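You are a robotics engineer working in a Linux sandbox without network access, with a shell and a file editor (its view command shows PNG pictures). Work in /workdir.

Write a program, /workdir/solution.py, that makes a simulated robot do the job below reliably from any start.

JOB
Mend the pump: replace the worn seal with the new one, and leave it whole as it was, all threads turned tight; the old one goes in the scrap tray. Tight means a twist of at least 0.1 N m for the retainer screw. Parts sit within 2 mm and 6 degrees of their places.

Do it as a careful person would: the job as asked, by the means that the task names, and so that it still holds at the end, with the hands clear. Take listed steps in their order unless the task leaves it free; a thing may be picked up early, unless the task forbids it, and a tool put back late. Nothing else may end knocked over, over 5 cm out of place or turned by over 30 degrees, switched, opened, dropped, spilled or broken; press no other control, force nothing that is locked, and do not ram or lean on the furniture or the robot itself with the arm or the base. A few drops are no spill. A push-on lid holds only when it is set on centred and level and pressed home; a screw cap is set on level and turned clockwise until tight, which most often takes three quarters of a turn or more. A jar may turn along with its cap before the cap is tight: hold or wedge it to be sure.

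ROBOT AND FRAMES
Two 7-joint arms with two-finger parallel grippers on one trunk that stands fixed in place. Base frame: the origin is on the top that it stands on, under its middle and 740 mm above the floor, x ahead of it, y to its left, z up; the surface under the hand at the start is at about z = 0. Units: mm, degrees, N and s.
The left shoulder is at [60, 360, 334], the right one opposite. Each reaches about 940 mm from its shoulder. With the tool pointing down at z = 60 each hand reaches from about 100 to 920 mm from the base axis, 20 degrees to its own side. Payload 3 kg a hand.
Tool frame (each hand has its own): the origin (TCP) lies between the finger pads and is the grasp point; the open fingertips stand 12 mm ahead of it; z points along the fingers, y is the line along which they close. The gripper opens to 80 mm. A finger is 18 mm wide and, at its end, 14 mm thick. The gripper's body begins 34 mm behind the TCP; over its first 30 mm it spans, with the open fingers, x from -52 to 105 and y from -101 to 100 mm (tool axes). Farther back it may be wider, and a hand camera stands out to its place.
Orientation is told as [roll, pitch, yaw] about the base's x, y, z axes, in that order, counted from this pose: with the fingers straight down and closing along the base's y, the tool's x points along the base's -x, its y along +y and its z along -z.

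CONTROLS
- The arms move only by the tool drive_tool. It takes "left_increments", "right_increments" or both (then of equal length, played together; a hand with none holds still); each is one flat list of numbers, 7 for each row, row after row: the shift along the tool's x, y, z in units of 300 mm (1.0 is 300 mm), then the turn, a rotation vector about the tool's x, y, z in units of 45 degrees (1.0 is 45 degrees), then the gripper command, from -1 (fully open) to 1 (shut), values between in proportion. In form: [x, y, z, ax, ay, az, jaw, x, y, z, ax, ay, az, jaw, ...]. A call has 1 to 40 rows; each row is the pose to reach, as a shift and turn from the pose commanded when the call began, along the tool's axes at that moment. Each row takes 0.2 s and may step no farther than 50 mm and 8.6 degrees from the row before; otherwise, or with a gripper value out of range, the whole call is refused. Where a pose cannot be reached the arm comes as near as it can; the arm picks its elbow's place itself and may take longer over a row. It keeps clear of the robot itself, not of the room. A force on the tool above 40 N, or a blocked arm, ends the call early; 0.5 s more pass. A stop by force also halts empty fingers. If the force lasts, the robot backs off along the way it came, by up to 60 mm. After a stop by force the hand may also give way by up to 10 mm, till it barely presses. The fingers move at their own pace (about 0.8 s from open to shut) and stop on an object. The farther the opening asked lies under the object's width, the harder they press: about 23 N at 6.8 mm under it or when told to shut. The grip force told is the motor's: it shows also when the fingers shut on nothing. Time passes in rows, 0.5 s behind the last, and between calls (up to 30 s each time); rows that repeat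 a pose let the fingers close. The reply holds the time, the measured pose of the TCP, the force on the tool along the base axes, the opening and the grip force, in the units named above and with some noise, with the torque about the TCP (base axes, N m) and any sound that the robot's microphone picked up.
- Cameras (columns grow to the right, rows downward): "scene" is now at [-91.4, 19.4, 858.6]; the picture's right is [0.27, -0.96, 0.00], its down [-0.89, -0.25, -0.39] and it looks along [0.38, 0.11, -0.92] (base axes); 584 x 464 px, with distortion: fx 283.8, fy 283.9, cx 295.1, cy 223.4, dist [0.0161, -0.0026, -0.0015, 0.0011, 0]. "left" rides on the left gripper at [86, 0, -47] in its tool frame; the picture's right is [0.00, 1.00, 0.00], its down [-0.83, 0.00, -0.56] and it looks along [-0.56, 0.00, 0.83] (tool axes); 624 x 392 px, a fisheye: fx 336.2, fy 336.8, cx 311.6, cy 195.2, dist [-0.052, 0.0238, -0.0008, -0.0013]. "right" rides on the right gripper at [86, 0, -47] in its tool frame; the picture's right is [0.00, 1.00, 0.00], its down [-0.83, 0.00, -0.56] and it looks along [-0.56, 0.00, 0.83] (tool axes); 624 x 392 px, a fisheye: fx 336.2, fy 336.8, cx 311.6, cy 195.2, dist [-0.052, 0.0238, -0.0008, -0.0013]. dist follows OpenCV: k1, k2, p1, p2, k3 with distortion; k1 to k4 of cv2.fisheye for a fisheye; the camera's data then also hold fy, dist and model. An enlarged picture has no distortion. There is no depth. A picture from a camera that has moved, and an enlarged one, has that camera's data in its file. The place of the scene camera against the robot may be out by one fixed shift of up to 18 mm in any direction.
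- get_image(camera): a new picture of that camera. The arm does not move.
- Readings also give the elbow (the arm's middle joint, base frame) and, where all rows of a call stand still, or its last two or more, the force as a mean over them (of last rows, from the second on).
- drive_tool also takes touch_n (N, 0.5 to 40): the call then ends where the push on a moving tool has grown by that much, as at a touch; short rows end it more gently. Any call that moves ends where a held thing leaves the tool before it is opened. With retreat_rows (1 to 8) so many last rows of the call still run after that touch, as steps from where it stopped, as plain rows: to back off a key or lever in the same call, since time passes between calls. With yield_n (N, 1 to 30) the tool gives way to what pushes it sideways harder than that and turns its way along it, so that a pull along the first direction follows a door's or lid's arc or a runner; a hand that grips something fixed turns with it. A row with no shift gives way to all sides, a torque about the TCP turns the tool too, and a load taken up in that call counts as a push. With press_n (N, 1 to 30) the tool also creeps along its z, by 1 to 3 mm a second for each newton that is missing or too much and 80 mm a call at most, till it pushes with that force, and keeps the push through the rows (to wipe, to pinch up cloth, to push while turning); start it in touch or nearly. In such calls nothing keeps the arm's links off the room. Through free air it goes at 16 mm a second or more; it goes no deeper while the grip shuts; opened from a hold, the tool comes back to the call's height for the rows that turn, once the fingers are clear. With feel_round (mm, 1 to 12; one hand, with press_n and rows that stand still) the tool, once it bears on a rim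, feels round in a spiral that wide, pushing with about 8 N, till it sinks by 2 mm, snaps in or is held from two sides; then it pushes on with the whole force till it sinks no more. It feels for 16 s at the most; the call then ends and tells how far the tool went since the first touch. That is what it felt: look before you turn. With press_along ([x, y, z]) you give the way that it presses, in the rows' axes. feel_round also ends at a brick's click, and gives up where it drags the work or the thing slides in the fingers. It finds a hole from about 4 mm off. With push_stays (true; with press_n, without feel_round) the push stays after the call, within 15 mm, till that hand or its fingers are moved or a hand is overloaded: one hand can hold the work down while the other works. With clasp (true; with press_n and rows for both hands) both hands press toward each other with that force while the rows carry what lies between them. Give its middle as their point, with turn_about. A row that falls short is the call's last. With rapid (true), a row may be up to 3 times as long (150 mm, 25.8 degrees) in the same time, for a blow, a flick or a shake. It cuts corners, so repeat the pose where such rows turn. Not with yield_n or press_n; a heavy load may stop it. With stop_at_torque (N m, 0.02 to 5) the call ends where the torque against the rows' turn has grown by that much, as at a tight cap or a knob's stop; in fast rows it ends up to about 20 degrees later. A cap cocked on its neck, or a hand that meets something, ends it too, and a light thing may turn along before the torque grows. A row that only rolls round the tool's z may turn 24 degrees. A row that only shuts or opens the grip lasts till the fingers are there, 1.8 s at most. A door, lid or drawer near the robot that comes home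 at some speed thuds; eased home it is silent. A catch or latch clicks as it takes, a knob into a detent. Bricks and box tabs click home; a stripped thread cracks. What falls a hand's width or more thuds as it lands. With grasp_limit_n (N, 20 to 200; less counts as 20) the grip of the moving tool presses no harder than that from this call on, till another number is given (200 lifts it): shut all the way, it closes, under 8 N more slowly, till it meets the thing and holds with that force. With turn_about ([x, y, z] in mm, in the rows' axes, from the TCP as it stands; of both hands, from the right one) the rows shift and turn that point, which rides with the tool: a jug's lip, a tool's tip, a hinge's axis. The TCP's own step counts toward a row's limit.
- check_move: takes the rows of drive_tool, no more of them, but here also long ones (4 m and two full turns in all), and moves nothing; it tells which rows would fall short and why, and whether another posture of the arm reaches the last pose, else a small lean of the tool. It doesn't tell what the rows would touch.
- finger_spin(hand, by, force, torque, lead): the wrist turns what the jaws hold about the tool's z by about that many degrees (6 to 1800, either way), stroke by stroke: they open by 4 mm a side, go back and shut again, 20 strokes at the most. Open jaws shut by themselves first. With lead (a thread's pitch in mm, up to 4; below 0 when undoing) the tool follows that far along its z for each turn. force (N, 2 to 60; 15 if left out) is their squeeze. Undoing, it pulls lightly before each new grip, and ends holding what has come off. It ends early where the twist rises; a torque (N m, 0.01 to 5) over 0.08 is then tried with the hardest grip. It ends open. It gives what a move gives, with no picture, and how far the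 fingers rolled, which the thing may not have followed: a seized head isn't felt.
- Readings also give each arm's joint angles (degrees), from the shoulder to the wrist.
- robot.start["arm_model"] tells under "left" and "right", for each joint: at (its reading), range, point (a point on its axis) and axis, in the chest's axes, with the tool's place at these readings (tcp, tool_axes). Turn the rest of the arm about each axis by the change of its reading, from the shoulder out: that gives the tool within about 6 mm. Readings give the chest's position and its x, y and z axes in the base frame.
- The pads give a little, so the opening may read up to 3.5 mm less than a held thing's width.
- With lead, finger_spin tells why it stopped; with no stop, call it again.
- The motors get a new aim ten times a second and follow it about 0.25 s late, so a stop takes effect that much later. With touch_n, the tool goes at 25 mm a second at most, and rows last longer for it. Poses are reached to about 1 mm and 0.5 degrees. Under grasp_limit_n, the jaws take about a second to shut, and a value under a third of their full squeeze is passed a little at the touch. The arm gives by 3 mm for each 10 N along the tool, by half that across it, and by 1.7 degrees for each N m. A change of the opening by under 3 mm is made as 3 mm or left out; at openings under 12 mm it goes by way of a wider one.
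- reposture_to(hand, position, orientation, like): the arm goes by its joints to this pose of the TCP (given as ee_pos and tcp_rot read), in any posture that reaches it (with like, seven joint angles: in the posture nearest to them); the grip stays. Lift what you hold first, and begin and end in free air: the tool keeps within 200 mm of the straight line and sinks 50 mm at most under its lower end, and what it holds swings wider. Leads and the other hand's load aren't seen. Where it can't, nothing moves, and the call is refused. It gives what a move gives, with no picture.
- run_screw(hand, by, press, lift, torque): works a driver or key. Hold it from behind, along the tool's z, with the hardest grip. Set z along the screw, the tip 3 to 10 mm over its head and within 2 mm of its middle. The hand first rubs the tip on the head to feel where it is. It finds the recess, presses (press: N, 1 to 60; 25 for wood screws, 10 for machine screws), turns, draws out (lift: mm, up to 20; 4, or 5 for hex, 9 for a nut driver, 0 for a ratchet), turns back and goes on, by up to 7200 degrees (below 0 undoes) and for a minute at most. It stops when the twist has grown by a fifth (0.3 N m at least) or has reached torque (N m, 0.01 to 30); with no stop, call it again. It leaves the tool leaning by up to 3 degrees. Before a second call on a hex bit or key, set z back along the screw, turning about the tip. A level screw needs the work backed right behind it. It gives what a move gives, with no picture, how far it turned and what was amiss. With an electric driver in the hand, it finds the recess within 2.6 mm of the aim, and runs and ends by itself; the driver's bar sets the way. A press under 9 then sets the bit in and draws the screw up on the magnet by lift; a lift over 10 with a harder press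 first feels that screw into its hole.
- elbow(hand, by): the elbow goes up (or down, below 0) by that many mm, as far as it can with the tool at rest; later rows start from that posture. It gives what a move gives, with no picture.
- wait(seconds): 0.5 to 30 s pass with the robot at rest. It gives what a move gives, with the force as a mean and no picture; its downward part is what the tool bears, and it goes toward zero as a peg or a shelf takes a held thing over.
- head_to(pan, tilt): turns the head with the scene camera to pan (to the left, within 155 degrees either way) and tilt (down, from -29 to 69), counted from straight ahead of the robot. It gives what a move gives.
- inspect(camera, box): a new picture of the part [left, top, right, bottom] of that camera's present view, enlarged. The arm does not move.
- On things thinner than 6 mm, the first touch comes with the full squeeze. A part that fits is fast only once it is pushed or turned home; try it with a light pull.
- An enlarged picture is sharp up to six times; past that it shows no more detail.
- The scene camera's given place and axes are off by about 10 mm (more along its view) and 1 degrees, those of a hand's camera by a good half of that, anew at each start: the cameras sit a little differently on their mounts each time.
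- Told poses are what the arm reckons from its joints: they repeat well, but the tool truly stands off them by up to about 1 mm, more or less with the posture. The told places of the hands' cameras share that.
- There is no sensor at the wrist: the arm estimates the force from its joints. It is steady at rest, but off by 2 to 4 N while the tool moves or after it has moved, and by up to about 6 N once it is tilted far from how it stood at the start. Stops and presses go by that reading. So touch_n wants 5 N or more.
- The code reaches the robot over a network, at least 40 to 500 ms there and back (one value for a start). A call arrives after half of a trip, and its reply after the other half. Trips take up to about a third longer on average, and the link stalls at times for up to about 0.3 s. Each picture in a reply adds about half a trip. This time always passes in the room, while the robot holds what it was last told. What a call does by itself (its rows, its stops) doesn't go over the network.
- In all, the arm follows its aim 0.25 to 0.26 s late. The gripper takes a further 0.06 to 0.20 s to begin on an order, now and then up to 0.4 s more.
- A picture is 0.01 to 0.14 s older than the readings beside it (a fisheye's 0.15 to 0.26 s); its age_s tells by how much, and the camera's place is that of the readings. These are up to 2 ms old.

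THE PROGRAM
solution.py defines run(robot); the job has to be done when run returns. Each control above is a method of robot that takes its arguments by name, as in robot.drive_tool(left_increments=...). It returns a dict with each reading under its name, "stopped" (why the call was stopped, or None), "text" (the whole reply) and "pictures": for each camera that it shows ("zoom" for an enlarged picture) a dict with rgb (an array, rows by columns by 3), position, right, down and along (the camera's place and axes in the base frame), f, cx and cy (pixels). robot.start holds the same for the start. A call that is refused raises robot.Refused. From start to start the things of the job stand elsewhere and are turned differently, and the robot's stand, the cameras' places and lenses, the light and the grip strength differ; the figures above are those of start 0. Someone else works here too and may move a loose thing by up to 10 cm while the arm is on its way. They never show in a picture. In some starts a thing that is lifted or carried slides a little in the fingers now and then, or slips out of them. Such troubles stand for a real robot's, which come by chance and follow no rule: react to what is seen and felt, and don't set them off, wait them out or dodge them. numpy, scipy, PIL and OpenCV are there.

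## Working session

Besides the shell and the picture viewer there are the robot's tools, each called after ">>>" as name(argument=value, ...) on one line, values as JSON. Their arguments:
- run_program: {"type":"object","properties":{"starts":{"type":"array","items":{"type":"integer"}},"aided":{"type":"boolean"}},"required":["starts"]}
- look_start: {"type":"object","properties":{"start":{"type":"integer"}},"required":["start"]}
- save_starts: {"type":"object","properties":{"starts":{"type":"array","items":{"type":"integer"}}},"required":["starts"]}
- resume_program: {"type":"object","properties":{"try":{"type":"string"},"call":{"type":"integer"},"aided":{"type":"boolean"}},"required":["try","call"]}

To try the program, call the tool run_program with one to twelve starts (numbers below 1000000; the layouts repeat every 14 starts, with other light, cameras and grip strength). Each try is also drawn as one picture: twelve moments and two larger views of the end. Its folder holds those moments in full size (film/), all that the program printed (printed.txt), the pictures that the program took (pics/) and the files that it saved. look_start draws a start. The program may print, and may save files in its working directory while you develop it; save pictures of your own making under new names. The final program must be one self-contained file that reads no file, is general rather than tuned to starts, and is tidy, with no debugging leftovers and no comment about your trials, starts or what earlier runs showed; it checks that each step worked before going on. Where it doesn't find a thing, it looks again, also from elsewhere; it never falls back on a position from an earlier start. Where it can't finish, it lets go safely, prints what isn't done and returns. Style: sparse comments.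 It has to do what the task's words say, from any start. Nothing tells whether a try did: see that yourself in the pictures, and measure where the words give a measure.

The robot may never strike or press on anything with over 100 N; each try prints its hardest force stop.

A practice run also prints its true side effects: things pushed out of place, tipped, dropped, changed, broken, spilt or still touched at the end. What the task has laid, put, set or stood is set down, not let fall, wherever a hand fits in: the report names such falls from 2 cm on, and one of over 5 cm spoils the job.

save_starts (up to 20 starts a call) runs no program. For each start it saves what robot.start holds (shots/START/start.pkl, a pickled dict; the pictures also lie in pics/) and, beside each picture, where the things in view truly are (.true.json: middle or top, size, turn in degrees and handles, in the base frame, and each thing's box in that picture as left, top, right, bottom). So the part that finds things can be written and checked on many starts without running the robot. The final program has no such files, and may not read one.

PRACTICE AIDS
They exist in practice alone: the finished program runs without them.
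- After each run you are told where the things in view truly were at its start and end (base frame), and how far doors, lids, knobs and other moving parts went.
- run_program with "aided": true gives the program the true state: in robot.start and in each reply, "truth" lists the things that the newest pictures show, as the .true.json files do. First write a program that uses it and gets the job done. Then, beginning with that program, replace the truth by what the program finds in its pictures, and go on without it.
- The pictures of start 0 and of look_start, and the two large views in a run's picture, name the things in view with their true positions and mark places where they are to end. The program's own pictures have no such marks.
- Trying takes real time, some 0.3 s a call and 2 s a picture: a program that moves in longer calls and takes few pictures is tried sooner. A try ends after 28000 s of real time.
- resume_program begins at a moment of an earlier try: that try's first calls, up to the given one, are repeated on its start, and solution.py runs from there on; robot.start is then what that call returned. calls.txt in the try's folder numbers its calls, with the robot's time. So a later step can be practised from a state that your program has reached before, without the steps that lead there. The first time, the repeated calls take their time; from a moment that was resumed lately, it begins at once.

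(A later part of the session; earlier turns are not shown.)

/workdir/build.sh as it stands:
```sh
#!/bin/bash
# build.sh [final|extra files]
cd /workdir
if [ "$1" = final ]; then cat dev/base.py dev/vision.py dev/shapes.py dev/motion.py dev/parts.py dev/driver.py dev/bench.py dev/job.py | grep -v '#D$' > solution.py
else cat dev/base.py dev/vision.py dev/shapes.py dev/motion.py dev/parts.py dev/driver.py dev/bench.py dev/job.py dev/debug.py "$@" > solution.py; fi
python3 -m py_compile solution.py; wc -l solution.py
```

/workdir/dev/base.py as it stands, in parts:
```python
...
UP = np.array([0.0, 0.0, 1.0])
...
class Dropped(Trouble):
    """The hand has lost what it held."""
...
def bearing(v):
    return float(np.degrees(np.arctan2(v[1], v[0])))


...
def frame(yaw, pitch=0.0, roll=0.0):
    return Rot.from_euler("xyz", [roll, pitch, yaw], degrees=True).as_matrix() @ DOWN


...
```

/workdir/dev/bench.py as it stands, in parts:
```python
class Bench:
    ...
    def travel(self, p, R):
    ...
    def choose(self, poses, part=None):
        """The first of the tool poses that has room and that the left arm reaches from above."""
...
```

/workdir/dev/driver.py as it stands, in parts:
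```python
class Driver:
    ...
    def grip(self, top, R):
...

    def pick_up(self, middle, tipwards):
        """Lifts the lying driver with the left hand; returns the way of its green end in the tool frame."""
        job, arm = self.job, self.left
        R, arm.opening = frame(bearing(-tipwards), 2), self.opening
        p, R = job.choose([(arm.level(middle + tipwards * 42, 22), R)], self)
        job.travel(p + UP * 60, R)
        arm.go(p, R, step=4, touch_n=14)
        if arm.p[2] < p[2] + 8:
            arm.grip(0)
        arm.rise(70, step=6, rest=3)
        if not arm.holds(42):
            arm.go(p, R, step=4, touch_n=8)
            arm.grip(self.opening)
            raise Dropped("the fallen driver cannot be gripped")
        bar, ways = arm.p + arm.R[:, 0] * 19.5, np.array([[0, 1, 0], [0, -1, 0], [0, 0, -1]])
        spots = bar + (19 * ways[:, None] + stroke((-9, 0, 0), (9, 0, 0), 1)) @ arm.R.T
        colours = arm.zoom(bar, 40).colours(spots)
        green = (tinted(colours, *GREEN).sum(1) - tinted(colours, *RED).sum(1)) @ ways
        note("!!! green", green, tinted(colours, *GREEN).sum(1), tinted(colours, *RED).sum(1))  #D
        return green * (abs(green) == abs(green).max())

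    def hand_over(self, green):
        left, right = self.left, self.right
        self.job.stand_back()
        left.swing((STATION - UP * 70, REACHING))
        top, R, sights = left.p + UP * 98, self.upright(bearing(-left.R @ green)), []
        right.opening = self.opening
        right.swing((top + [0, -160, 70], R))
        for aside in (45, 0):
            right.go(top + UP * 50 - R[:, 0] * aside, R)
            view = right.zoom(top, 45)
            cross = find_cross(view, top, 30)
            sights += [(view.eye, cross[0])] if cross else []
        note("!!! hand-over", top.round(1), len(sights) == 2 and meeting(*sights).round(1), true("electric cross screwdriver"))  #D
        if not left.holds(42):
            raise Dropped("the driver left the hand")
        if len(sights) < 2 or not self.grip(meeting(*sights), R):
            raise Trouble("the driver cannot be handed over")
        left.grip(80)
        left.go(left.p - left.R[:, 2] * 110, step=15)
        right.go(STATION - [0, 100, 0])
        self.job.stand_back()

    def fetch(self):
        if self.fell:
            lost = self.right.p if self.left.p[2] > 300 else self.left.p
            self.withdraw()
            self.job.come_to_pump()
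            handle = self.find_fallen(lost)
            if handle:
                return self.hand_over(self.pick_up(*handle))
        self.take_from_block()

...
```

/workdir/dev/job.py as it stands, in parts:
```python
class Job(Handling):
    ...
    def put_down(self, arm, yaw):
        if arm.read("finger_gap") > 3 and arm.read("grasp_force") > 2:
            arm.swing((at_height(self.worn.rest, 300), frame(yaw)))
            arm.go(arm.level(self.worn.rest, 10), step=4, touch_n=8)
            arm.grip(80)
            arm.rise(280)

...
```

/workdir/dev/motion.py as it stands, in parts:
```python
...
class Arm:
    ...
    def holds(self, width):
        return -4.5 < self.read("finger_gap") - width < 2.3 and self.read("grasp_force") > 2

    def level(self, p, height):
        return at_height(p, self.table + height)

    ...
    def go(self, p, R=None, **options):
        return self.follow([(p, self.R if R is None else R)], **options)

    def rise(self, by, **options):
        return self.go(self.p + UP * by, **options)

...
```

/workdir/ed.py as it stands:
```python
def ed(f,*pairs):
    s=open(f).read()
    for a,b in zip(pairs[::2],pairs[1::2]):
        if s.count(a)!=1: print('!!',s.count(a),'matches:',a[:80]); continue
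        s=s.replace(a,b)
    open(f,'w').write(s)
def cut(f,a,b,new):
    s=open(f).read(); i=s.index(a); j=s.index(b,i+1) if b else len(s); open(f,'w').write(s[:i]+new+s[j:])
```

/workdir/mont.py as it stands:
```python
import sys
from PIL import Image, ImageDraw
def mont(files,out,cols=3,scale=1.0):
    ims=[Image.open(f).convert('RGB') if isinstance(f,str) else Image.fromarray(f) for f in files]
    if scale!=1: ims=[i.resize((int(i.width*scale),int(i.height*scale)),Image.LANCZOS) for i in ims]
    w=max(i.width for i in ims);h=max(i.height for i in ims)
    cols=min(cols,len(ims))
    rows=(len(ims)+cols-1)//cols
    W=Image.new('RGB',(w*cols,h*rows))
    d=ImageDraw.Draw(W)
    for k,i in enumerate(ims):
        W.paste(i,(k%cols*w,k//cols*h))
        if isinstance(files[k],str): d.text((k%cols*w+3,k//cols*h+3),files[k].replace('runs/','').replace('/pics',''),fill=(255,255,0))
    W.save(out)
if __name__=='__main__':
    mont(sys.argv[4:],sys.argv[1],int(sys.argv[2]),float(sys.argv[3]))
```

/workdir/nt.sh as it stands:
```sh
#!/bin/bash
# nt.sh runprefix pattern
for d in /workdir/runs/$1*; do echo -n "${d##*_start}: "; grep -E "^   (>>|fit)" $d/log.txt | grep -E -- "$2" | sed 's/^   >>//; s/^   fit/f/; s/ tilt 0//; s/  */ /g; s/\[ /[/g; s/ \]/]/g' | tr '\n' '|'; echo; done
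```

```bash
cd /workdir; cat dev/bench.py
```

```text
class Bench:
    """What is known of the bench, and how the left hand gets about over it and finds the parts."""

    def __init__(self, robot):
        self.link = Link(robot)
        self.left, self.right = Arm(self.link, "left"), Arm(self.link, "right")
        self.cylinder = Part("cylinder", CYLINDER, [(57, 22), (57, 30)], CYLINDER_SEAT, clear=42)
        self.retainer = Part("retainer", RETAINER, [(25.4, 11.8), (38.7, 4)], RETAINER_SEAT, clear=13, limit=25)
        self.screw = Part("screw", SCREW, [(10.8, 23)], SCREW_ENTERED, clear=9, limit=25)
        self.worn = Part("worn seal", SEAL, [(42.2, 4), (42.2, 4.5)], SEAL_SEAT, clear=6, shut_to=40.5, limit=25)
        self.new = Part("new seal", SEAL, [(42.2, 4), (42.2, 4.5)], SEAL_SEAT, clear=6, shut_to=40.5, limit=25)
        self.posts = [(self.left.shoulder, 100, 450), (self.right.shoulder, 100, 450), (self.left.chest, 70, 900)]
        self.holding = None

    def others(self, part):
        return [other for other in (self.cylinder, self.retainer, self.worn, self.new)
                if other is not part and other.p is not None]

    def stand_back(self):
        arm = self.left
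        if arm.p[2] < 280:
            arm.rise(300 - arm.p[2], rest=0)
        if np.abs(arm.q - PARK).max() < 30:
            arm.follow(arm.joint_way(WAITING))
        elif np.abs(arm.q - WAITING).max() > 15:
            arm.swing(arm.pose_at(WAITING))

    def park(self):
        self.stand_back()
        self.left.follow(self.left.joint_way(PARK))
        self.left.reposture(PARK)

    def come_to_pump(self):
        if distance(self.right.p, AWAY[0]) > 20:
            self.right.swing(AWAY)
        self.stand_back()
        self.left.swing((self.pump + [20, 0, 280], frame(WORK_YAW)))

    def towards(self, p):
        return bearing(p - self.left.shoulder)

    def round_shoulder(self, towards, radius):
        return at_height(self.left.shoulder + heading(towards) * radius, 320)

    def far(self, p):
        """Whether a place is on the left, where tall things stand."""
        return self.towards(p) > -35

    def hop(self, p, R):
        arm = self.left
        way = np.linspace(*(at_height(end, max(end[2], 200)) for end in (arm.p, p)), 15)
        low = not self.far(arm.p) and all(self.has_room(*pose) for pose in product(way, (arm.R, R)))
        arm.hop(p, R, 200 if low else 300)

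    def turn_hand(self, p, R):
        """Readies the left hand for a pose. It makes its large turns only in the open."""
        arm = self.left
        far = self.far(arm.p), self.far(p)
        if any(far) and distance(arm.p[:2], p[:2]) > 120 or angle_between(arm.R, R) > 30:
            start, end = (self.round_shoulder(self.towards(end), 340) if beyond else self.pump + [130, -40, 230]
                          for end, beyond in zip((arm.p, p), far))
            self.hop(start, arm.R)
            arm.swing(*[(self.round_shoulder(-20, 380), frame(-60))] * (far[0] != far[1]), (end, R))

    def travel(self, p, R):
        arm = self.left
        if distance(arm.p[:2], p[:2]) < 25 and angle_between(arm.R, R) < 12:
            return arm.go(p, R)
        self.turn_hand(p, R)
        if not self.far(p):
            return self.hop(p, R)
        arm.hop(at_height(p, max(p[2], 300)), R, 300)
        if p[2] < 299 and arm.go(p, R, step=5, touch_n=10):
            raise Trouble("something is in the left hand's way")

    def clearance(self, points):
        """How far points stay from the bench and the pump's body."""
        x, y, z = ((points - self.left.level(self.pump, 0)) @ turned(self.pump_turn)).T
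        gaps = [np.max([x0 - x, x - x1, y0 - y, y - y1, z - top], 0) for x0, x1, y0, y1, top in PUMP_BOXES]
        return min(np.min(gaps), z.min() + 3.5)

    def has_room(self, p, R, part=None):
        """Whether the hand, open for a part, is clear of the pump, the robot's stand and the other parts."""
        posts = self.posts + [(self.pump + heading(self.pump_turn) * side, 4, 126) for side in (34, -34)]
        posts += [(self.pump, 21.5, SEAL_SEAT)] + [other.post for other in self.others(part or self.holding)]
        for outline, margin in zip(hand_outline(part.opening if part else 80), (0.5, 5)):
            points = p + outline @ R.T
            gaps = [np.maximum(distance(points[:, :2], c[:2]) - radius, points[:, 2] - top) for c, radius, top in posts]
            if min(np.min(gaps), self.clearance(points)) < margin:
                return False
        return True

    def choose(self, poses, part=None):
        """The first of the tool poses that has room and that the left arm reaches from above."""
        arm, refused = self.left, []
        for p, R in poses:
            tried = any(distance(p, p1) < 15 and angle_between(R, R1) < 12 for p1, R1 in refused)
            if len(refused) < 60 and not tried and self.has_room(p, R, part):
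                if arm.has_posture(p, R):
                    self.turn_hand(p, R)
                    if arm.can_reach(*[(at_height(p, z), R) for z in np.linspace(max(p[2], 200), p[2], 4)]):
                        return p, R
                note("refused", p.round(), angles(R).round())  #D
                refused.append((p, R))
        raise Trouble(f"the {part.name if part else 'place'} is out of reach")

    def find_pump(self):
        scene = View(self.link.now["pictures"]["scene"])
        for pan in (-10, -30, 30, None):
            for p in sweep(scene, CYLINDER, vec(330, 0, CYLINDER_SEAT), 400, 3):
                reed = find_reed(self.link.zoom("scene", scene, p + UP * 48.4, 40), p + UP * 48.4)
                if reed:
                    return scene, reed.centre
            if pan is None:
                raise Trouble("the pump is not to be found")
            self.link("head_to", pan=pan, tilt=67)
            scene = self.link.look("scene")

    def survey(self):
        """Finds the pump, trues both hand cameras on it and keeps pictures of the undisturbed bench."""
        scene, mark = self.find_pump()
        self.right.swing((mark + [150, -100, 190], frame(30)))
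        top, _ = self.right.calibrate(mark, RIGHT_SIGHTINGS)
        self.right.go(top + [110, -80, 200], frame(150))
        self.right.swing(AWAY)
        self.left.swing(self.left.pose_at(MIDWAY))
        top, self.pump_turn = self.left.calibrate(at_height(top, mark[2]), LEFT_SIGHTINGS)
        self.pump, self.overviews, taken = at_height(top, 0), [], []
        self.cylinder.stands_at(self.left.level(top, CYLINDER_SEAT), turned(self.pump_turn))
        for wish in ([240, -130, 0], [150, -20, 0], [250, 0, 0]):
            taken.append(free_spot(scene, at_height(mark, 0) + wish, taken))
        self.cylinder.rest, self.retainer.rest, spare = (self.left.level(spot + top - mark, 0) for spot in taken)
        self.screw.rest = self.worn.rest = self.new.rest = spare
        for shift, R in OVERVIEWS:
            self.left.hop(self.pump + shift, R, 250)
            self.overviews.insert(0, (self.pump + shift, R, self.left.look()))

    def locate(self, part, spread=8):
        """Measures a part close to where it should be."""
        view, spin = part.seen_by(self.left), 8 * (part.shape is CYLINDER)
        freedom = [5, 5, 5, 8, 8, spin] if part.strayed else [spread, spread, 0, 0, 0, spin]
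        fit = Fit(view, part.shape, part.p, freedom, part.R, part.shape.height / 2)
        if fit.clarity < 2.5 or not part.looks_right(view, fit):
            return False
        part.p, part.R = fit.p, fit.R
        self.settle(part, view)
        return True

    def settle(self, part, view):
        """Slides a part that seems to be about on the bench along the line of sight till it is."""
        gap, sight = part.points[:, 2].min() - self.left.table, part.p - view.eye
        if gap < (7 if part is self.screw else 2.5):
            part.p = part.p - sight * gap / sight[2]

    def look_down(self, near, aside, radius):
        """An enlarged picture of a place, with the left camera so far aside from over it."""
        frames = [frame(self.towards(near) + turn, 25) for turn in (250, 200, 300, 70)]
        poses = [(at_height(near + aside - R @ CAMERA, z), R) for R in frames for z in (240, 300)]
        self.travel(*self.choose([(p, R) for p, R in poses if p[2] >= 300 or not self.far(p)]))
        return self.left.zoom(near, radius)

    def lookouts(self, near):
        """Pictures of the whole bench, first where a thing was lost, each with the earlier one from there."""
        beyond = [(self.round_shoulder(towards, 330), frame(towards - 110, 25), None) for towards in (-20, 20, 55)]
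        beyond.sort(key=lambda stance: distance(stance[0], near))
        for p, R, before in beyond + self.overviews if self.far(near) else self.overviews + beyond:
            self.travel(p, R)
            yield self.left.look(), before

    def examine(self, part, near, half):
        """Looks at a place from two sides for a part that lies in any way."""
        out = heading(bearing(near - self.pump - [0, np.clip((near - self.pump)[1], 0, 120), 0])) * 40 * (near[2] < 100)
        views = [self.look_down(near, out + heading(self.towards(near) + 20) * side, part.shape.radius + 1.3 * half[0])
                 for side in (55, -55)]
        bulk = min(part.shape.radius, part.shape.height / 2)
        return [(fit, views) for fit in find_poses(views, BARREL if part.shape is CYLINDER else part.shape, near, half)
                if self.clearance(fit.p + fit.R[:, 2] * part.shape.height / 2) > bulk - 8
                and part.looks_right(views[0], fit)][:1]

    def likely_places(self, part):
        """Places where the bench has changed or shows the part's rim, each with the box to search there."""
        arm, known = self.left, [other.middle for other in self.others(part)]
        on_pump = [(arm.level(self.pump + [0, 10, 0], 122 + part.shape.height / 2), [56, 56, 32])]
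        if distance(arm.p[:2], self.pump[:2]) < 20:
            yield on_pump.pop()
        for view, before in self.lookouts(arm.p):
            bench = arm.level(arm.p, 0)
            places = list(sweep(view, part.shape, bench, 300, 2))
            if before:
                ignored = [(self.pump + UP * 130, 50)] + [(o.middle, o.shape.radius) for o in self.others(part)]
                places[:0] = changes(before, view, bench + UP * 12, part.shape.radius, ignored)
            for place in places:
                if all(distance(place[:2], spot[:2]) > 18 for spot in known):
                    known.append(place)
                    yield arm.level(place, 10 + part.shape.rims[0][0] / 2), [26, 26, 20]
            if before and on_pump:
                yield on_pump.pop()

    def search(self, part):
        note("!!! search", part.name)  #D
        found = []
        for near, half in self.likely_places(part):
            with suppress(Trouble):
                found += self.examine(part, near, half)
            note("place", near.round(), [round(fit.clarity, 1) for fit, _ in found])  #D
            if any(fit.clarity > 7 for fit, _ in found):
                break
        fit, views = max(found, key=lambda sighting: sighting[0].clarity, default=(None, None))
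        if not fit or fit.clarity < 5:
            raise Trouble(f"the {part.name} is not to be found")
        part.p, part.R, part.strayed, part.views = fit.p, fit.R, True, views + [self.left.look()]
        if part.shape is CYLINDER:
            spins = [Fit(views, TRIM, fit.p, [1, 1, 1, 0, 0, 6], fit.R @ turned(spin)) for spin in range(0, 180, 10)]
            part.R = max(spins, key=lambda spun: spun.clarity).R
        part.flipped = tilt(fit.R) > 110 and part is not self.screw
        self.settle(part, views[0])
        note("!!! found", part.name, part.middle.round(1), round(tilt(part.R)), round(fit.score, 2), true(part.name))  #D


class Handling(Bench):
    """Picking parts up, standing them upright and setting them down."""

    def grasps(self, part, failed):
        """Tool poses that close across the part, the squarest and least hemmed in first."""
        towards, spin, options = self.towards(part.p), bearing(part.R[:, 0]) + WORK_YAW, []
        cramped = part.p[2] < 100 and distance(part.p[:2], self.right.shoulder[:2]) < 310
        wanted = towards - 110 if self.far(part.p) else 185 if cramped else WORK_YAW
        bare = bare_bench(part.views, mat_tint(self.overviews[0][2], self.retainer.rest))
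        for turn, pitch in product(range(0, 360, 5), range(-110, 111, 5)):
            R = part.face @ frame(turn, pitch)
            yaw, lean = bearing(R[:, 1]) - 90, 180 - tilt(R)
            if abs(R[2, 1]) > 0.4 or lean > 52 or any(angle_between(R, other) < 25 for other in failed):
                continue
            cost = 2 * abs(pitch) + lean + 100 * abs(R[2, 1]) + 0.1 * abs(wrap(yaw - wanted))
            if part.shape is CYLINDER and tilt(part.face) < 45:
                cost += abs(wrap(turn, 180)) if part.flipped else 0.5 * abs(wrap(yaw - spin, 180))
            p = part.contact - R[:, 2] * 9
            tips, body = (p + outline @ R.T for outline in hand_outline(part.opening))
            p = p + max(0, self.left.table + 0.7 - tips[:, 2].min()) * at_height(1.4 * R[:, 2], 1)
            if part.strayed and p[2] < 60:
                cost -= 200 * bare(tips).mean() + 60 * bare(body[:56]).mean()
            options.append((cost, p, R))
        return [option[1:] for option in sorted(options, key=lambda option: option[0])]

    def grasp(self, part):
        arm, failed = self.left, []
        for _ in range(6):
            arm.opening, contact = part.opening, part.contact
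            if self.seated(part):
                p, R = contact + UP * 9, frame(WORK_YAW + self.pump_turn)
            else:
                p, R = self.choose(self.grasps(part, failed), part)
            self.travel(p + UP * 45, R)
            if not self.locate(part):
                self.search(part)
                continue
            p = p + (part.contact - contact) * [1, 1, part.points[:, 2].min() > arm.table + 1]
            arm.go(p + UP * 35, R, step=8, rest=0)
            if arm.go(p, R, step=4, touch_n=12):
                arm.rise(0.5)
            if arm.p[2] - p[2] < 4:
                arm.grip(part.shut_to, part.limit)
                if arm.holds(part.width):
                    return self.take_hold(part)
                arm.grip(part.opening)
            note("!!! grasp failed", part.name, (arm.p - p).round(1))  #D
            failed.append(R)
            arm.rise(45, step=10)
        raise Trouble(f"the {part.name} cannot be gripped")

    def seated(self, part):
        return distance(part.p, self.left.level(self.pump, part.seat)) < 9 and tilt(part.R) < 5

    def take_hold(self, part):
        """Counts the part's turn about its axis so that the hand comes to the pump at its working yaw."""
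        spin = bearing(part.R.T @ self.left.R[:, 1]) - 90 - WORK_YAW
        part.R = part.R @ turned(spin - wrap(spin, 180) * (part.shape is CYLINDER))
        part.attach(self.left)
        self.holding = part

    def check(self, part, arm=None):
        if not (arm or self.left).holds(part.width):
            raise Dropped(f"the {part.name} left the hand")

    def lift(self, part):
        self.left.rise(10, step=1.5, rest=0)
        self.left.rise(part.clear + 5 + 20 * part.strayed, step=6, rest=0)
        self.check(part)

    def measure_held(self, part):
        """Sees how the part sits in the fingers, in case it has slid."""
        self.check(part)
        part.track(self.left)
        view, spin, sag = part.seen_by(self.left), 8 * (part.shape is CYLINDER), part.shape.height / 8
        fit = Fit(view, part.shape, part.p, [3, 3, 0, 0, 0, spin], part.R)
        slid = Fit(view, part.shape, part.p - UP * sag, [7, 7, 6 + sag, 10, 10, spin], part.R, part.grips[0][1])
        if slid.score > max(fit.score + 0.15, 0.4):
            note("slid", part.name, (slid.p - part.p).round(1), round(tilt(slid.R)))  #D
            fit = slid
        if fit.score > 0.33:
            part.p, part.R = fit.p, fit.R
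            part.attach(self.left)

    def lower(self, part, arm, p, R):
        """Brings the held part down by touch."""
        arm.go(p + UP * (10 + part.shape.height / 4), R, step=15, rest=0)
        self.check(part, arm)
        for _ in range(2):
            arm.go(p - UP * 5, R, step=1.5, touch_n=5, rest=0)
            if arm.p[2] - p[2] < 2:
                break
        note("down", part.name, round(arm.p[2] - p[2], 1), angles(R).round())  #D

    def release(self, part, arm, opening=None):
        part.track(arm)
        arm.grip(opening or part.opening)
        self.holding = None
        arm.rise(48, step=10)

    def slant(self, part):
        """The hand's pitch that would bring the held part level."""
        axis = part.turn[:, 2] * (-1 if part.flipped else 1)
        return float(np.degrees(np.arctan2(axis[0], -axis[2])))

    def set_aside(self, part):
        """Sets the held part level on the bench, or else lays it so that the next grip can."""
        arm, slant, yaws = self.left, self.slant(part), (WORK_YAW, 210, 30)
        if abs(slant) > 58 or part is self.screw:
            slant, yaws = slant - 90 * np.sign(slant), (210, 30) if slant > 0 else (30, 210)
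        frames = [frame(yaw, slant * share) for share in np.linspace(1, 0, 11) for yaw in yaws]
        p, R = self.choose([part.resting_pose(part.rest, R) for R in frames], part)
        self.travel(p + UP * 50, R)
        self.lower(part, arm, p, R)
        self.release(part, arm)
        if tilt(part.R) < 10:
            part.stands_at(arm.level(part.p, 0), turned(bearing(part.R[:, 0])))
            if self.locate(part):
                return
        self.search(part)

    def turn_over(self, part):
        """Passes a part that is upside down to the right hand, which stands it on the bench."""
        left, right = self.left, self.right
        self.stand_back()
        left.swing(HAND_OVER)
        self.measure_held(part)
        part.flipped = False
        axis = part.R[:, 2]
        across = np.cross(axis, left.R[:, 1]) / distance(np.cross(axis, left.R[:, 1]), 0)
        p, R = part.contact + axis * 7.5, np.c_[np.cross(axis, across), across, -axis]
        right.opening = part.opening
        right.swing((p + axis * 110, R))
        right.go(p + axis * 45, R, step=15)
        right.go(p, R, step=3, touch_n=10)
        right.grip(part.shut_to, part.limit)
        passed = right.holds(part.width)
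        note("!!! hand-over", passed, (right.p - p).round(1), right.read("contact_force"), true(part.name), part.middle.round(1))  #D
        (left if passed else right).grip(80)
        if passed:
            part.attach(right)
            self.holding = None
        left.go(left.p - left.R[:, 2] * 60, step=8, rest=0)
        with suppress(Dropped):
            right.go(p + axis * 100, R)
        self.stand_back()
        if not passed:
            part.flipped = True
            self.come_to_pump()
            return self.set_aside(part)
        with suppress(Dropped):
            p, R = part.resting_pose(right.level(part.rest, 0), frame(35))
            right.swing((p + UP * 200, R))
            self.lower(part, right, p, R)
            self.release(part, right)
        right.opening = 80
        right.rise(max(300 - right.p[2], 10))
        self.come_to_pump()
        self.search(part)
```

```bash
cd /workdir; cat dev/job.py; cat dev/debug.py
```

```text
class Job(Handling):
    def __init__(self, robot):
        super().__init__(robot)
        self.driver = Driver(self)

    def carry(self, part, deliver):
        """Takes a part and hands it to `deliver`. What slips out is found, stood upright and taken again."""
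        for _ in range(8):
            try:
                if part.flipped and part is not self.worn and self.driver.held:
                    self.driver.use(self.driver.put_back)
                    self.come_to_pump()
                self.take(part)
                slant, twist = self.slant(part), abs(wrap(bearing(part.turn[1]) - 90 - WORK_YAW))
                note("held", part.name, round(slant), round(twist), part.flipped)  #D
                if part.flipped and part is not self.worn:
                    self.turn_over(part) if abs(slant) < 35 and not self.driver.held else self.set_aside(part)
                elif not (-52 if part is self.screw else -22) < slant < 12 or twist > 15:
                    self.set_aside(part)
                else:
                    return deliver(part)
            except Dropped:
                note("!!! dropped", part.name, self.left.p)  #D
                self.holding, self.left.opening, part.fell = None, 80, True
                self.left.rise(max(220 - self.left.p[2], 10))
                self.search(part)
                if part is self.worn and self.in_tray(part):
                    return None
        raise Trouble(f"the {part.name} cannot be brought to its place")

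    def take(self, part):
        """Lifts a part. If a seal clings to the retainer, both go back for another try."""
        arm = self.left
        for attempt in range(14):
            self.grasp(part)
            if part is not self.retainer or not self.seated(part):
                return self.lift(part)
            p, R, seat = arm.p, arm.R, arm.level(part.p, SEAL_SEAT)
            sway = R[:, 1] * (attempt % 2)
            arm.play([(p + UP * 0.6 * k + sway * (-1) ** (k // 2), R) for k in range(1, 12)]
                     + [(p + UP * z, R) for z in (8, 11, 14, 17, 17)])
            view = arm.zoom(seat + UP * 10, 34)
            stays, clings = (Fit(view, LIP, seat + UP * z, [2, 2, 1], R @ FLIP).score for z in (0, 17))
            note("stays", round(stays, 2), round(clings, 2))  #D
            if stays > max(clings, 0.4):
                arm.rise(22, step=6, rest=0)
                return self.check(part)
            arm.go(p + UP * 7, R, step=4, rest=0)
            arm.go(p - UP * 3, R, step=1.2, touch_n=5, rest=0)
            arm.grip(part.opening)
            self.holding = None
        raise Trouble("the seal clings to the retainer")

    def install(self, part):
        arm = self.left
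        for nudge in (0, 1.3, -1.3, 2.6, -2.6, 0) if part is self.screw else (0, 0, 0, 0):
            place = arm.level(self.pump + heading(WORK_YAW) * nudge, part.seat), turned(self.pump_turn)
            p, R = part.tool_pose(*place)
            self.travel(p + UP * (part.clear + 20), R)
            self.measure_held(part)
            p, R = part.tool_pose(*place)
            for height in (8, 2):
                arm.go(p + UP * (part.clear + height), R, step=4, rest=0)
            arm.go(p - UP * 3, R, step=1.2, touch_n=6, rest=0)
            zs = [round(arm.p[2] - p[2], 1)]  #D
            if part in (self.cylinder, self.retainer):
                arm.press(14, 3)
                zs.append(round(arm.p[2] - p[2], 1))  #D
            if arm.p[2] - p[2] > 1.8 and part is not self.screw:
                arm.press(10, 2, feel_round=3)
                zs.append(round(arm.p[2] - p[2], 1))  #D
            note("install", part.name, *zs, (arm.p - p)[:2].round(1))  #D
            if arm.p[2] - p[2] < 2.5:
                self.release(part, arm)
                part.stands_at(*place)
                return self.confirm(part)
            self.lift(part)
        raise Trouble(f"the {part.name} does not go home")

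    def confirm(self, part):
        """Sees that a part sits on the pump, and so where the pump now stands."""
        if not (self.screw_is_in() if part is self.screw else self.locate(part, 4)):
            raise Dropped(f"the {part.name} does not sit on the pump")
        note("confirm", part.name, (part.p - self.pump).round(1))  #D
        if part is not self.screw:
            self.pump = at_height(part.p, 0)

    def screw_is_in(self):
        head = self.left.level(self.pump, SCREW_LOOSE)
        return Fit(self.left.zoom(head, 25), HEAD, head, [4, 4]).score > 0.4

    def sight_pump(self, shape, height):
        arm = self.left
        for above in (60, 80):
            self.travel(arm.level(self.pump, height + above), frame(WORK_YAW))
            fit = Fit(arm.zoom(arm.level(self.pump, height + 5), 34), shape, arm.level(self.pump, height), [8, 8])
            if fit.score > 0.38:
                note("sight", (fit.p - self.pump).round(1))  #D
                self.pump = at_height(fit.p, 0)
                return
        raise Trouble("the piston is not to be seen")

    def find_tray(self):
        arm = self.left
        self.turn_hand(self.round_shoulder(50, 320), leaning(50, 10, 0))
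        for towards in (50, 65, 35, 50):
            arm.go(self.round_shoulder(towards, 320), leaning(towards, 10, 0))
            tray = find_tray(arm.look(), arm.level(arm.p, TRAY_RIM), 300)
            if tray:
                out = at_height(tray.centre - arm.shoulder, 0) + [7, 0, 0]
                R = leaning(bearing(out), max(0, (320 - distance(out, 0)) / 4), tray.turn)
                arm.go(tray.centre + UP * 90, R)
                fit = Fit(arm.look(), TRAY, tray.centre, [20, 20, 0, 0, 0, 8], turned(tray.turn))
                if fit.score > 0.35:
                    return arm.level(fit.p, TRAY_FLOOR), R
        raise Trouble("the scrap tray is not to be found")

    def in_tray(self, part):
        if not tinted(part.views[0].colours(part.middle + circle(25, 0)), *RED).any():
            return False
        floor, R = self.find_tray()
        return np.all(np.abs((part.middle - floor) @ R) < [41, 56, 24])

    def scrap(self, part):
        arm = self.left
        floor, R = self.find_tray()
        self.lower(part, arm, floor + [7, 0, 13], R)
        self.release(part, arm, part.width + 6)
        arm.rise(40)
        if not any(distance(p, floor) < 45 for p in sweep(arm.look(), SEAL, floor, 80, 2)):
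            raise Dropped("the worn seal is not in the tray")

    def remove_cylinder(self):
        self.travel(self.cylinder.contact + UP * 54, frame(WORK_YAW + self.pump_turn))
        if self.locate(self.cylinder):
            self.pump_turn = bearing(self.cylinder.R[:, 0])
        self.carry(self.cylinder, self.set_aside)

    def remove_retainer(self):
        self.come_to_pump()
        self.sight_pump(RETAINER, RETAINER_SEAT)
        self.worn.stands_at(self.left.level(self.pump, SEAL_SEAT))
        self.retainer.stands_at(self.left.level(self.pump, RETAINER_SEAT))
        self.carry(self.retainer, self.set_aside)

    def fit_seal(self):
        arm, part = self.left, self.new
        self.sight_pump(PISTON, SEAL_SEAT)
        self.travel(self.pump + [130, -40, 230], frame(185))
        for part.p in sweep(arm.look(), SEAL, arm.level(arm.p, STAND_TOP), 260, 3):
            if self.locate(part):
                break
        else:
            self.search(part)
        self.carry(part, self.install)

    def fit_retainer(self):
        self.carry(self.retainer, self.install)
        note("screw in", self.screw_is_in())  #D
        if self.retainer.fell and not self.screw_is_in():
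            self.search(self.screw)
            self.carry(self.screw, self.install)

    def fit_cylinder(self):
        self.come_to_pump()
        self.sight_pump(RETAINER, RETAINER_SEAT)
        self.carry(self.cylinder, self.install)
        self.left.rise(110)

    def steps(self):
        driver = self.driver
        return [("find the pump", self.survey),
                ("take off the cylinder", self.remove_cylinder),
                ("undo the screw", lambda: driver.use(driver.drive, False)),
                ("take off the retainer", self.remove_retainer),
                ("scrap the worn seal", lambda: self.carry(self.worn, self.scrap)),
                ("fit the new seal", self.fit_seal),
                ("refit the retainer", self.fit_retainer),
                ("tighten the screw", lambda: driver.use(driver.drive, True)),
                ("put the driver back", lambda: driver.use(driver.put_back)),
                ("refit the cylinder", self.fit_cylinder)]

    def put_down(self, arm, yaw):
        if arm.read("finger_gap") > 3 and arm.read("grasp_force") > 2:
            arm.swing((at_height(self.worn.rest, 300), frame(yaw)))
            arm.go(arm.level(self.worn.rest, 10), step=4, touch_n=8)
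            arm.grip(80)
            arm.rise(280)

    def give_up(self):
        """Sets down what the hands hold and takes them clear."""
        left, right, driver = self.left, self.right, self.driver
        steps = [lambda: left.rise(max(300 - left.p[2], 10), step=15), lambda: right.rise(50, step=10), driver.withdraw,
                 lambda: self.put_down(left, 180), self.stand_back,
                 lambda: driver.put_back() if driver.held else self.put_down(right, 35)]
        for step in steps:
            with suppress(Trouble, self.link.robot.Refused):
                step()


def run(robot):
    job = Job(robot)
    todo = job.steps()
    try:
        while todo:
            todo[0][1]()
            todo.pop(0)
    except (Trouble, robot.Refused) as trouble:
        log(traceback.format_exc())  #D
        job.give_up()
        print(f"Stopped: {trouble}. Not done: {', '.join(name for name, _ in todo)}.")
    else:
        print("The pump is mended.")


# ---- development only
import traceback, pickle, re
np.set_printoptions(suppress=True, legacy="1.25")
_LOG = open("log.txt","w")
DBG = dict(n=0, truth={}, prev={}, fits=[])
def log(*a):
    print(*a, file=_LOG); _LOG.flush()
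def note(*a):
    log(f"   >>{DBG['n']}",*a)
def true(name):
    t=DBG["truth"].get({"cylinder":"finned cylinder","retainer":"seal retainer","screw":"retainer screw"}.get(name,name)); return t and (t.get("centre") or t.get("top"), t.get("tilt"))
def true_tip(arm,R):
    t=DBG["truth"].get("electric cross screwdriver shaft"); return t and ((vec(*t["pivot"])-arm.p)@R).round(1)
_call = Link.__call__
def _logged(self, name, **args):
    DBG["n"] += 1
    try:
        o = _call(self, name, **args)
    except self.robot.Refused as e:
        log(DBG["n"], name, "REFUSED", e); raise
    for t in o.get("truth") or []:
        DBG["truth"][t["name"]] = t
    h = args.get("hand") or ("left" if "left_increments" in args else "right" if "right_increments" in args else None)
    if name == "check_move": log(DBG["n"], name, o["text"][:200])
    elif h:
        extra = [l[:160] for l in o["text"].split("\n") if not l.startswith(("clock","left_","right_","chest","head pan","stopped in","stops so far")) and "joints allow" not in l]
        opts = {k: v for k, v in args.items() if not k.endswith("increments") and k not in ("hand","position","orientation","like","press_along")}
        log(DBG["n"], name[:5], h[0], o["clock"], o[h+"_ee_pos"], o[h+"_tcp_rot"], "F", o[h+"_contact_force"], "Tz", o[h+"_ft_torque"][2], "g", o[h+"_finger_gap"], o[h+"_grasp_force"], "q", [round(x) for x in o[h+"_joint angles"]], opts or "", str(o["stopped"] or "")[:110], extra or "")
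    elif name in ("inspect", "get_image"):
        log(DBG["n"], name, args.get("camera"))
    ch = []
    for t in o.get("truth") or []:
        if "shaft" in t["name"]: continue
        s = (t.get("centre") or t.get("top"), t.get("yaw"), t.get("tilt")) if "now" not in t else t["now"]
        key = t["name"] + str("top" in t)
        if DBG["prev"].get(key) != s: ch.append(f"{t['name'][:14]} {s}")
        DBG["prev"][key] = s
    if ch: log("      T:", "; ".join(ch))
    return o
Link.__call__ = _logged
_fit = Fit.__init__
def _fitted(self, view, shape, p, spread, *a, **k):
    _fit(self, view, shape, p, spread, *a, **k)
    name = next((n for n, v in globals().items() if v is shape), "?")
    DBG["fits"].append(dict(n=DBG["n"], shape=name, p=p, spread=spread, args=a, fp=self.p, fR=self.R, score=self.score))
    if not isinstance(view, list): log(f"   fit{DBG['n']}", name, len(spread), self.p.round(1), (self.p-p).round(1), "tilt", round(tilt(self.R)), "yaw", round(bearing(self.R[:,0]),1), "score", round(self.score,2))
Fit.__init__ = _fitted
_run = run
def run(robot):
    try: _run(robot)
    except Exception: log(traceback.format_exc()); print(traceback.format_exc()[-300:])
    pickle.dump(DBG["fits"], open("fits.pkl","wb"))
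```

```bash
cd /workdir; cat dev/drops.py dev/ddrop.py; cat lg.py pm.py; ls runs | tail -20
```

```text
# practice harness: opens the fingers during carries
H=dict(job=None,plan=None,rng=None)
PARTS=("cylinder","retainer","worn seal","new seal"); CHANCE=1.0; EDGE=0.7
_carry=Job.carry
def carry(self,part,deliver):
    H["job"]=self
    if H["rng"] is None: H["rng"]=np.random.default_rng(int(abs(self.link.robot.start["pictures"]["scene"]["position"][0]*1000)))
    r=H["rng"]; H["plan"]=None
    if part.name in PARTS and r.random()<CHANCE:
        H["plan"]=["edge",r.uniform(2,60)] if r.random()<EDGE else ["path",r.uniform(20,1100 if part is self.worn else 280)]
    return _carry(self,part,deliver)
Job.carry=carry
_play=Arm.play
def play(self,poses,**options):
    plan=H["plan"]
    if plan and self.side=="left" and H["job"].holding and not options:
        p,R=self.p,self.R; C=H["job"].pump
        for k,(p1,R1) in enumerate(poses):
            d=distance(p,p1); r0,r1=distance(p[:2],C[:2]),distance(p1[:2],C[:2]); s=None
            if plan[0]=="edge" and (r0-plan[1])*(r1-plan[1])<0 and d>5: s=(plan[1]-r0)/(r1-r0)
            if plan[0]=="path":
                plan[1]-=d
                if plan[1]<0 and d>5: s=1
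            if s is not None:
                H["plan"]=None; at=p+(p1-p)*s; v=(p1-p)/d*H["rng"].uniform(2,12)
                _play(self,poses[:k]+[(at-v*0.7,R1)]); self.opening=80
                note("!!! INJECT",plan[0],(at-C).round())
                _play(self,[(at+v*j,R1) for j in (0.3,1.3,2.3)])
                raise Dropped("injected")
            p=p1
    return _play(self,poses,**options)
Arm.play=play


# practice harness: lets the driver fall once, then goes on till the screw is undone and the driver is back
HD=dict(left=None,job=None)
_steps=Job.steps
def steps(self):
    r=np.random.default_rng(int(abs(self.link.robot.start["pictures"]["scene"]["position"][0]*1000))+5)
    HD.update(job=self,left=r.uniform(0,3000)); s=_steps(self)
    return s[:3]+[s[7],s[8]]
Job.steps=steps
_playd=Arm.play
def playd(self,poses,**options):
    if HD["left"] is not None and self.side=="right" and HD["job"].driver.held and not options:
        p=self.p
        for k,(p1,R1) in enumerate(poses):
            HD["left"]-=distance(p,p1); p=p1
            if HD["left"]<0:
                HD["left"]=None; _playd(self,poses[:k]); self.opening=80
                note("!!! INJECT",p.round()); _playd(self,poses[k:k+2]); self.grip(80)
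                raise Dropped("injected")
    return _playd(self,poses,**options)
Arm.play=playd
import sys,re,os
d=sys.argv[1]; rng=[tuple(map(int,r.split('-'))) for r in sys.argv[2].split(',')]
keep=sys.argv[3].split(',') if len(sys.argv)>3 else ['zzz']
n=0
for l in open(f'/workdir/runs/{d}/log.txt'):
    l=l.rstrip()
    m=re.match(r'(\d+) ',l)
    if m: n=int(m.group(1))
    if not any(a<=n<=b for a,b in rng) or l.startswith('....'): continue
    if re.match(r'\d+ (inspect|get_image)',l): l=l[:len(m.group(1))+4]
    if l.startswith('      T:'):
        it=[x for x in l[9:].split('; ') if any(k in x for k in keep)]
        if not it: continue
        l='  T: '+'; '.join(it)
    l=re.sub(r'stopped in row (\d+) \(.*? hand\): (the force on the tool )?',r'STOP\1 ',l)
    l=l.replace('changed by as much as was asked','touch'); l=re.sub(r'; the commanded pose.*?( \[|$)',r'\1',l)
    l=re.sub(r'(left|right) hand out of reach, approached as far as the arm can','OOR',l)
    if 'Q' not in os.environ: l=re.sub(r' q \[.*?\]','',l); l=re.sub(r' Tz \S+','',l)
    l=l.replace('.0,',',').replace('.0]',']').replace(', ',',').replace('drive ','').replace("'",'').replace(' tilt 0','')
    print(re.sub(' +',' ',l).replace('[ ','[')[:260])
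import sys,glob,re,json,numpy as np
from PIL import Image
from mont import mont
def picmap(r):
    ns=[int(m.group(1)) for l in open(f'/workdir/runs/{r}/log.txt') for m in [re.match(r'(\d+) (inspect|get_image) (left|right|scene)',l)] if m]
    fs=sorted(glob.glob(f'/workdir/runs/{r}/pics/*.png'),key=lambda f:int(f.split('/')[-1].split('_')[0]))
    return dict(zip(ns,fs[len(fs)-len(ns):]))
def load(f):
    d=json.load(open(f[:-4]+'.json')); d={k:np.array(v) if isinstance(v,list) else v for k,v in d.items()}; d['rgb']=np.array(Image.open(f).convert('RGB')); return d
if __name__=='__main__':
    fs=[]
    for a in sys.argv[3:]:
        r,ns=a.split(':'); m=picmap(r); fs+=[m[int(n)][9:] for n in ns.split(',')]
    mont(fs,'pics/m.png',int(sys.argv[1]),float(sys.argv[2]))
025_start19
026_start22
027_start0
027_start1
027_start2
027_start3
027_start4
027_start5
027_start6
027_start7
028_start0
028_start1
028_start2
028_start3
029_start0
029_start1
029_start2
029_start3
029_start4
029_start5
```

View /workdir/start0/pics/000_scene.png

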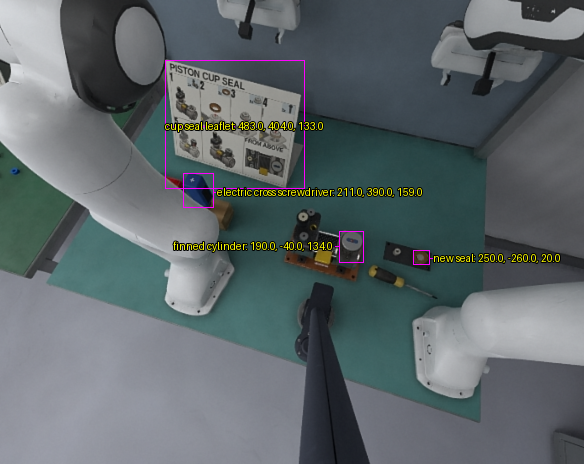

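```bash
cd /workdir; ./nt.sh 029 '!!!|refused'; for s in 0 3 4; do tail -3 runs/029_start$s/printed.txt; done; ls runs/029_start4
```

```text
0: 91 !!! INJECT [245. -33. 402.]|93 !!! dropped driver [281.6 -34.3 413.6]|
1: 131 !!! dropped driver [407.3 -66.4 458.7]|149 !!! dropped driver [479.5 -419.6 399.5]|170 !!! green [0 28 0] [14 0 0] [0 14 0]|180 !!! hand-over [390. -9.4 558.7] [391. -11.3 559.9] ([390.0, -12.0, 491.0], 1)|206 !!! INJECT [407. -66. 456.]|208 !!! dropped driver [407.7 -62.4 450.6]|231 !!! green [0 -30 0] [0 15 0] [15 0 0]|242 !!! hand-over [390.7 -10.3 560.2] [388.2 -11. 561.] ([390.0, -13.0, 492.0], 1)|
2: 70 !!! INJECT [399. -93. 441.]|72 !!! dropped driver [409.6 -109.4 439.5]|93 !!! green [0 31 0] [15 0 0] [0 16 0]|103 !!! hand-over [390.5 -10.1 559.] [389.7 -12.2 558.2] ([390.0, -11.0, 490.0], 1)|
3: 132 !!! INJECT [394. -100. 517.]|134 !!! dropped driver [392.2 -104.6 522.8]|157 !!! dropped driver [479.2 -421. 400.2]|181 !!! dropped driver [479.6 -419.7 399.9]|205 !!! dropped driver [480.3 -420. 399.8]|229 !!! dropped driver [480.3 -420.1 399.7]|
4: 74 !!! INJECT [338. 55. 444.]|76 !!! dropped driver [358.4 23.3 442.9]|
5: 142 !!! INJECT [390. -60. 532.]|144 !!! dropped driver [389.7 -93.5 532.5]|172 !!! green [0 0 20] [0 0 0] [0 0 20]|183 !!! hand-over [389.4 -10.3 559.7] [391.5 -6.7 553.7] ([390.0, -9.0, 490.0], 0)|
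Stopped: the driver is out of reach. Not done: undo the screw, tighten the screw, put the driver back.
Stopped: the driver does not stay in the hand. Not done: put the driver back.
Stopped: the driver is out of reach. Not done: undo the screw, tighten the screw, put the driver back.
calls.txt
film
film.png
fits.pkl
log.txt
pics
printed.txt
solution.py
```

```bash
cd /workdir; python3 - <<'E'
from ed import *
cut('dev/driver.py','    def pick_up(self','        bar, ways = arm.p','''    def pick_up(self, middle, tipwards):
        """Lifts the lying driver with the left hand. From a poor grip it is laid in the open for a better one."""
        job, arm = self.job, self.left
        grips = [(arm.level(middle + tipwards * along, 22), frame(bearing(tipwards) + turn, 2))
                 for along in (42, 15, -15, -42) for turn in (180, 0)]
        arm.opening = self.opening
        p, R = job.choose(grips, self)
        job.travel(p + UP * 60, R)
        arm.go(p, R, step=4, touch_n=14)
        if arm.p[2] < p[2] + 20:
            arm.grip(0)
        arm.rise(70, step=6, rest=3)
        if p is not grips[0][0] or not arm.holds(42):
            arm.rise(210, step=15)
            job.put_down(arm, bearing(R[:, 1]) - 90 - bearing(tipwards))
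            raise Dropped("the fallen driver is not well gripped")

    def green_end(self):
        """The way of the bar's green end, in the left hand's axes."""
        arm = self.left
''')
ed('dev/driver.py','''    def hand_over(self, green):
        left, right = self.left, self.right
''','''    def hand_over(self):
        left, right, green = self.left, self.right, self.green_end()
''','''                return self.hand_over(self.pick_up(*handle))''','''                self.pick_up(*handle)
                return self.hand_over()''')
E
./build.sh dev/ddrop.py; python3 lg.py 029_start3 150-158 electric
```

```text
1634 solution.py
150 l 262.6 [319.5,-81.3,230.6] [0.1,2.3,-151.4] F [0.7,0.6,0] g 61.8 0.1
151 check_move every row is in reach
152 l 265.4 [300.5,-206.4,82.2] [0.1,1.7,-151.4] F [-0.2,0.1,-0.4] g 61.8 0.0
153 l 269.3 [301.4,-205.6,21.9] [0.1,2.2,-151.5] F [0.5,1.1,0.5] g 61.8 0.2 {touch_n: 14}
154 l 271.0 [301.5,-205.7,22] [0.1,2.1,-151.5] F [0.5,1.4,-0.3] g 46.2 42.7 {grasp_limit_n: 200}
 T: electric cross ([276,-220,31],79,80)
155 l 274.6 [301.1,-206.1,92.1] [0,2,-151.5] F [0.8,0.6,-2.4] g 46.2 42.2
 T: electric cross ([275,-220,101],78,79)
156 l 279.0 [301.5,-205.8,22.1] [0,2,-151.5] F [0,-1.5,-3] g 46.2 42.4 {touch_n: 8}
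 T: electric cross ([276,-220,31],78,79)
157 l 279.9 [301.5,-205.9,22.2] [0,1.9,-151.4] F [0,-0.4,-0.4] g 62.1 0.2 {grasp_limit_n: 200}
 T: electric cross ([276,-220,31],76,79)
 >>157 !!! dropped driver [479.2 -421. 400.2]
158 r 281.0 [479.7,-419.6,399.9] [-0.1,-0.2,34.9] F [-0.8,-2.5,1.7] g 79.9 0.0
```

```bash
cd /workdir; sed -n '/def pick_up/,/def fetch/p' dev/driver.py | head -45; tail -22 solution.py | head -5; ls runs | tail -3
```

```text
    def pick_up(self, middle, tipwards):
        """Lifts the lying driver with the left hand. From a poor grip it is laid in the open for a better one."""
        job, arm = self.job, self.left
        grips = [(arm.level(middle + tipwards * along, 22), frame(bearing(tipwards) + turn, 2))
                 for along in (42, 15, -15, -42) for turn in (180, 0)]
        arm.opening = self.opening
        p, R = job.choose(grips, self)
        job.travel(p + UP * 60, R)
        arm.go(p, R, step=4, touch_n=14)
        if arm.p[2] < p[2] + 20:
            arm.grip(0)
        arm.rise(70, step=6, rest=3)
        if p is not grips[0][0] or not arm.holds(42):
            arm.rise(210, step=15)
            job.put_down(arm, bearing(R[:, 1]) - 90 - bearing(tipwards))
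            raise Dropped("the fallen driver is not well gripped")

    def green_end(self):
        """The way of the bar's green end, in the left hand's axes."""
        arm = self.left
        bar, ways = arm.p + arm.R[:, 0] * 19.5, np.array([[0, 1, 0], [0, -1, 0], [0, 0, -1]])
        spots = bar + (19 * ways[:, None] + stroke((-9, 0, 0), (9, 0, 0), 1)) @ arm.R.T
        colours = arm.zoom(bar, 40).colours(spots)
        green = (tinted(colours, *GREEN).sum(1) - tinted(colours, *RED).sum(1)) @ ways
        note("!!! green", green, tinted(colours, *GREEN).sum(1), tinted(colours, *RED).sum(1))  #D
        return green * (abs(green) == abs(green).max())

    def hand_over(self):
        left, right, green = self.left, self.right, self.green_end()
        self.job.stand_back()
        left.swing((STATION - UP * 70, REACHING))
        top, R, sights = left.p + UP * 98, self.upright(bearing(-left.R @ green)), []
        right.opening = self.opening
        right.swing((top + [0, -160, 70], R))
        for aside in (45, 0):
            right.go(top + UP * 50 - R[:, 0] * aside, R)
            view = right.zoom(top, 45)
            cross = find_cross(view, top, 30)
            sights += [(view.eye, cross[0])] if cross else []
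        note("!!! hand-over", top.round(1), len(sights) == 2 and meeting(*sights).round(1), true("electric cross screwdriver"))  #D
        if not left.holds(42):
            raise Dropped("the driver left the hand")
        if len(sights) < 2 or not self.grip(meeting(*sights), R):
            raise Trouble("the driver cannot be handed over")
        left.grip(80)


# practice harness: lets the driver fall once, then goes on till the screw is undone and the driver is back
HD=dict(left=None,job=None)
_steps=Job.steps
029_start3
029_start4
029_start5
```

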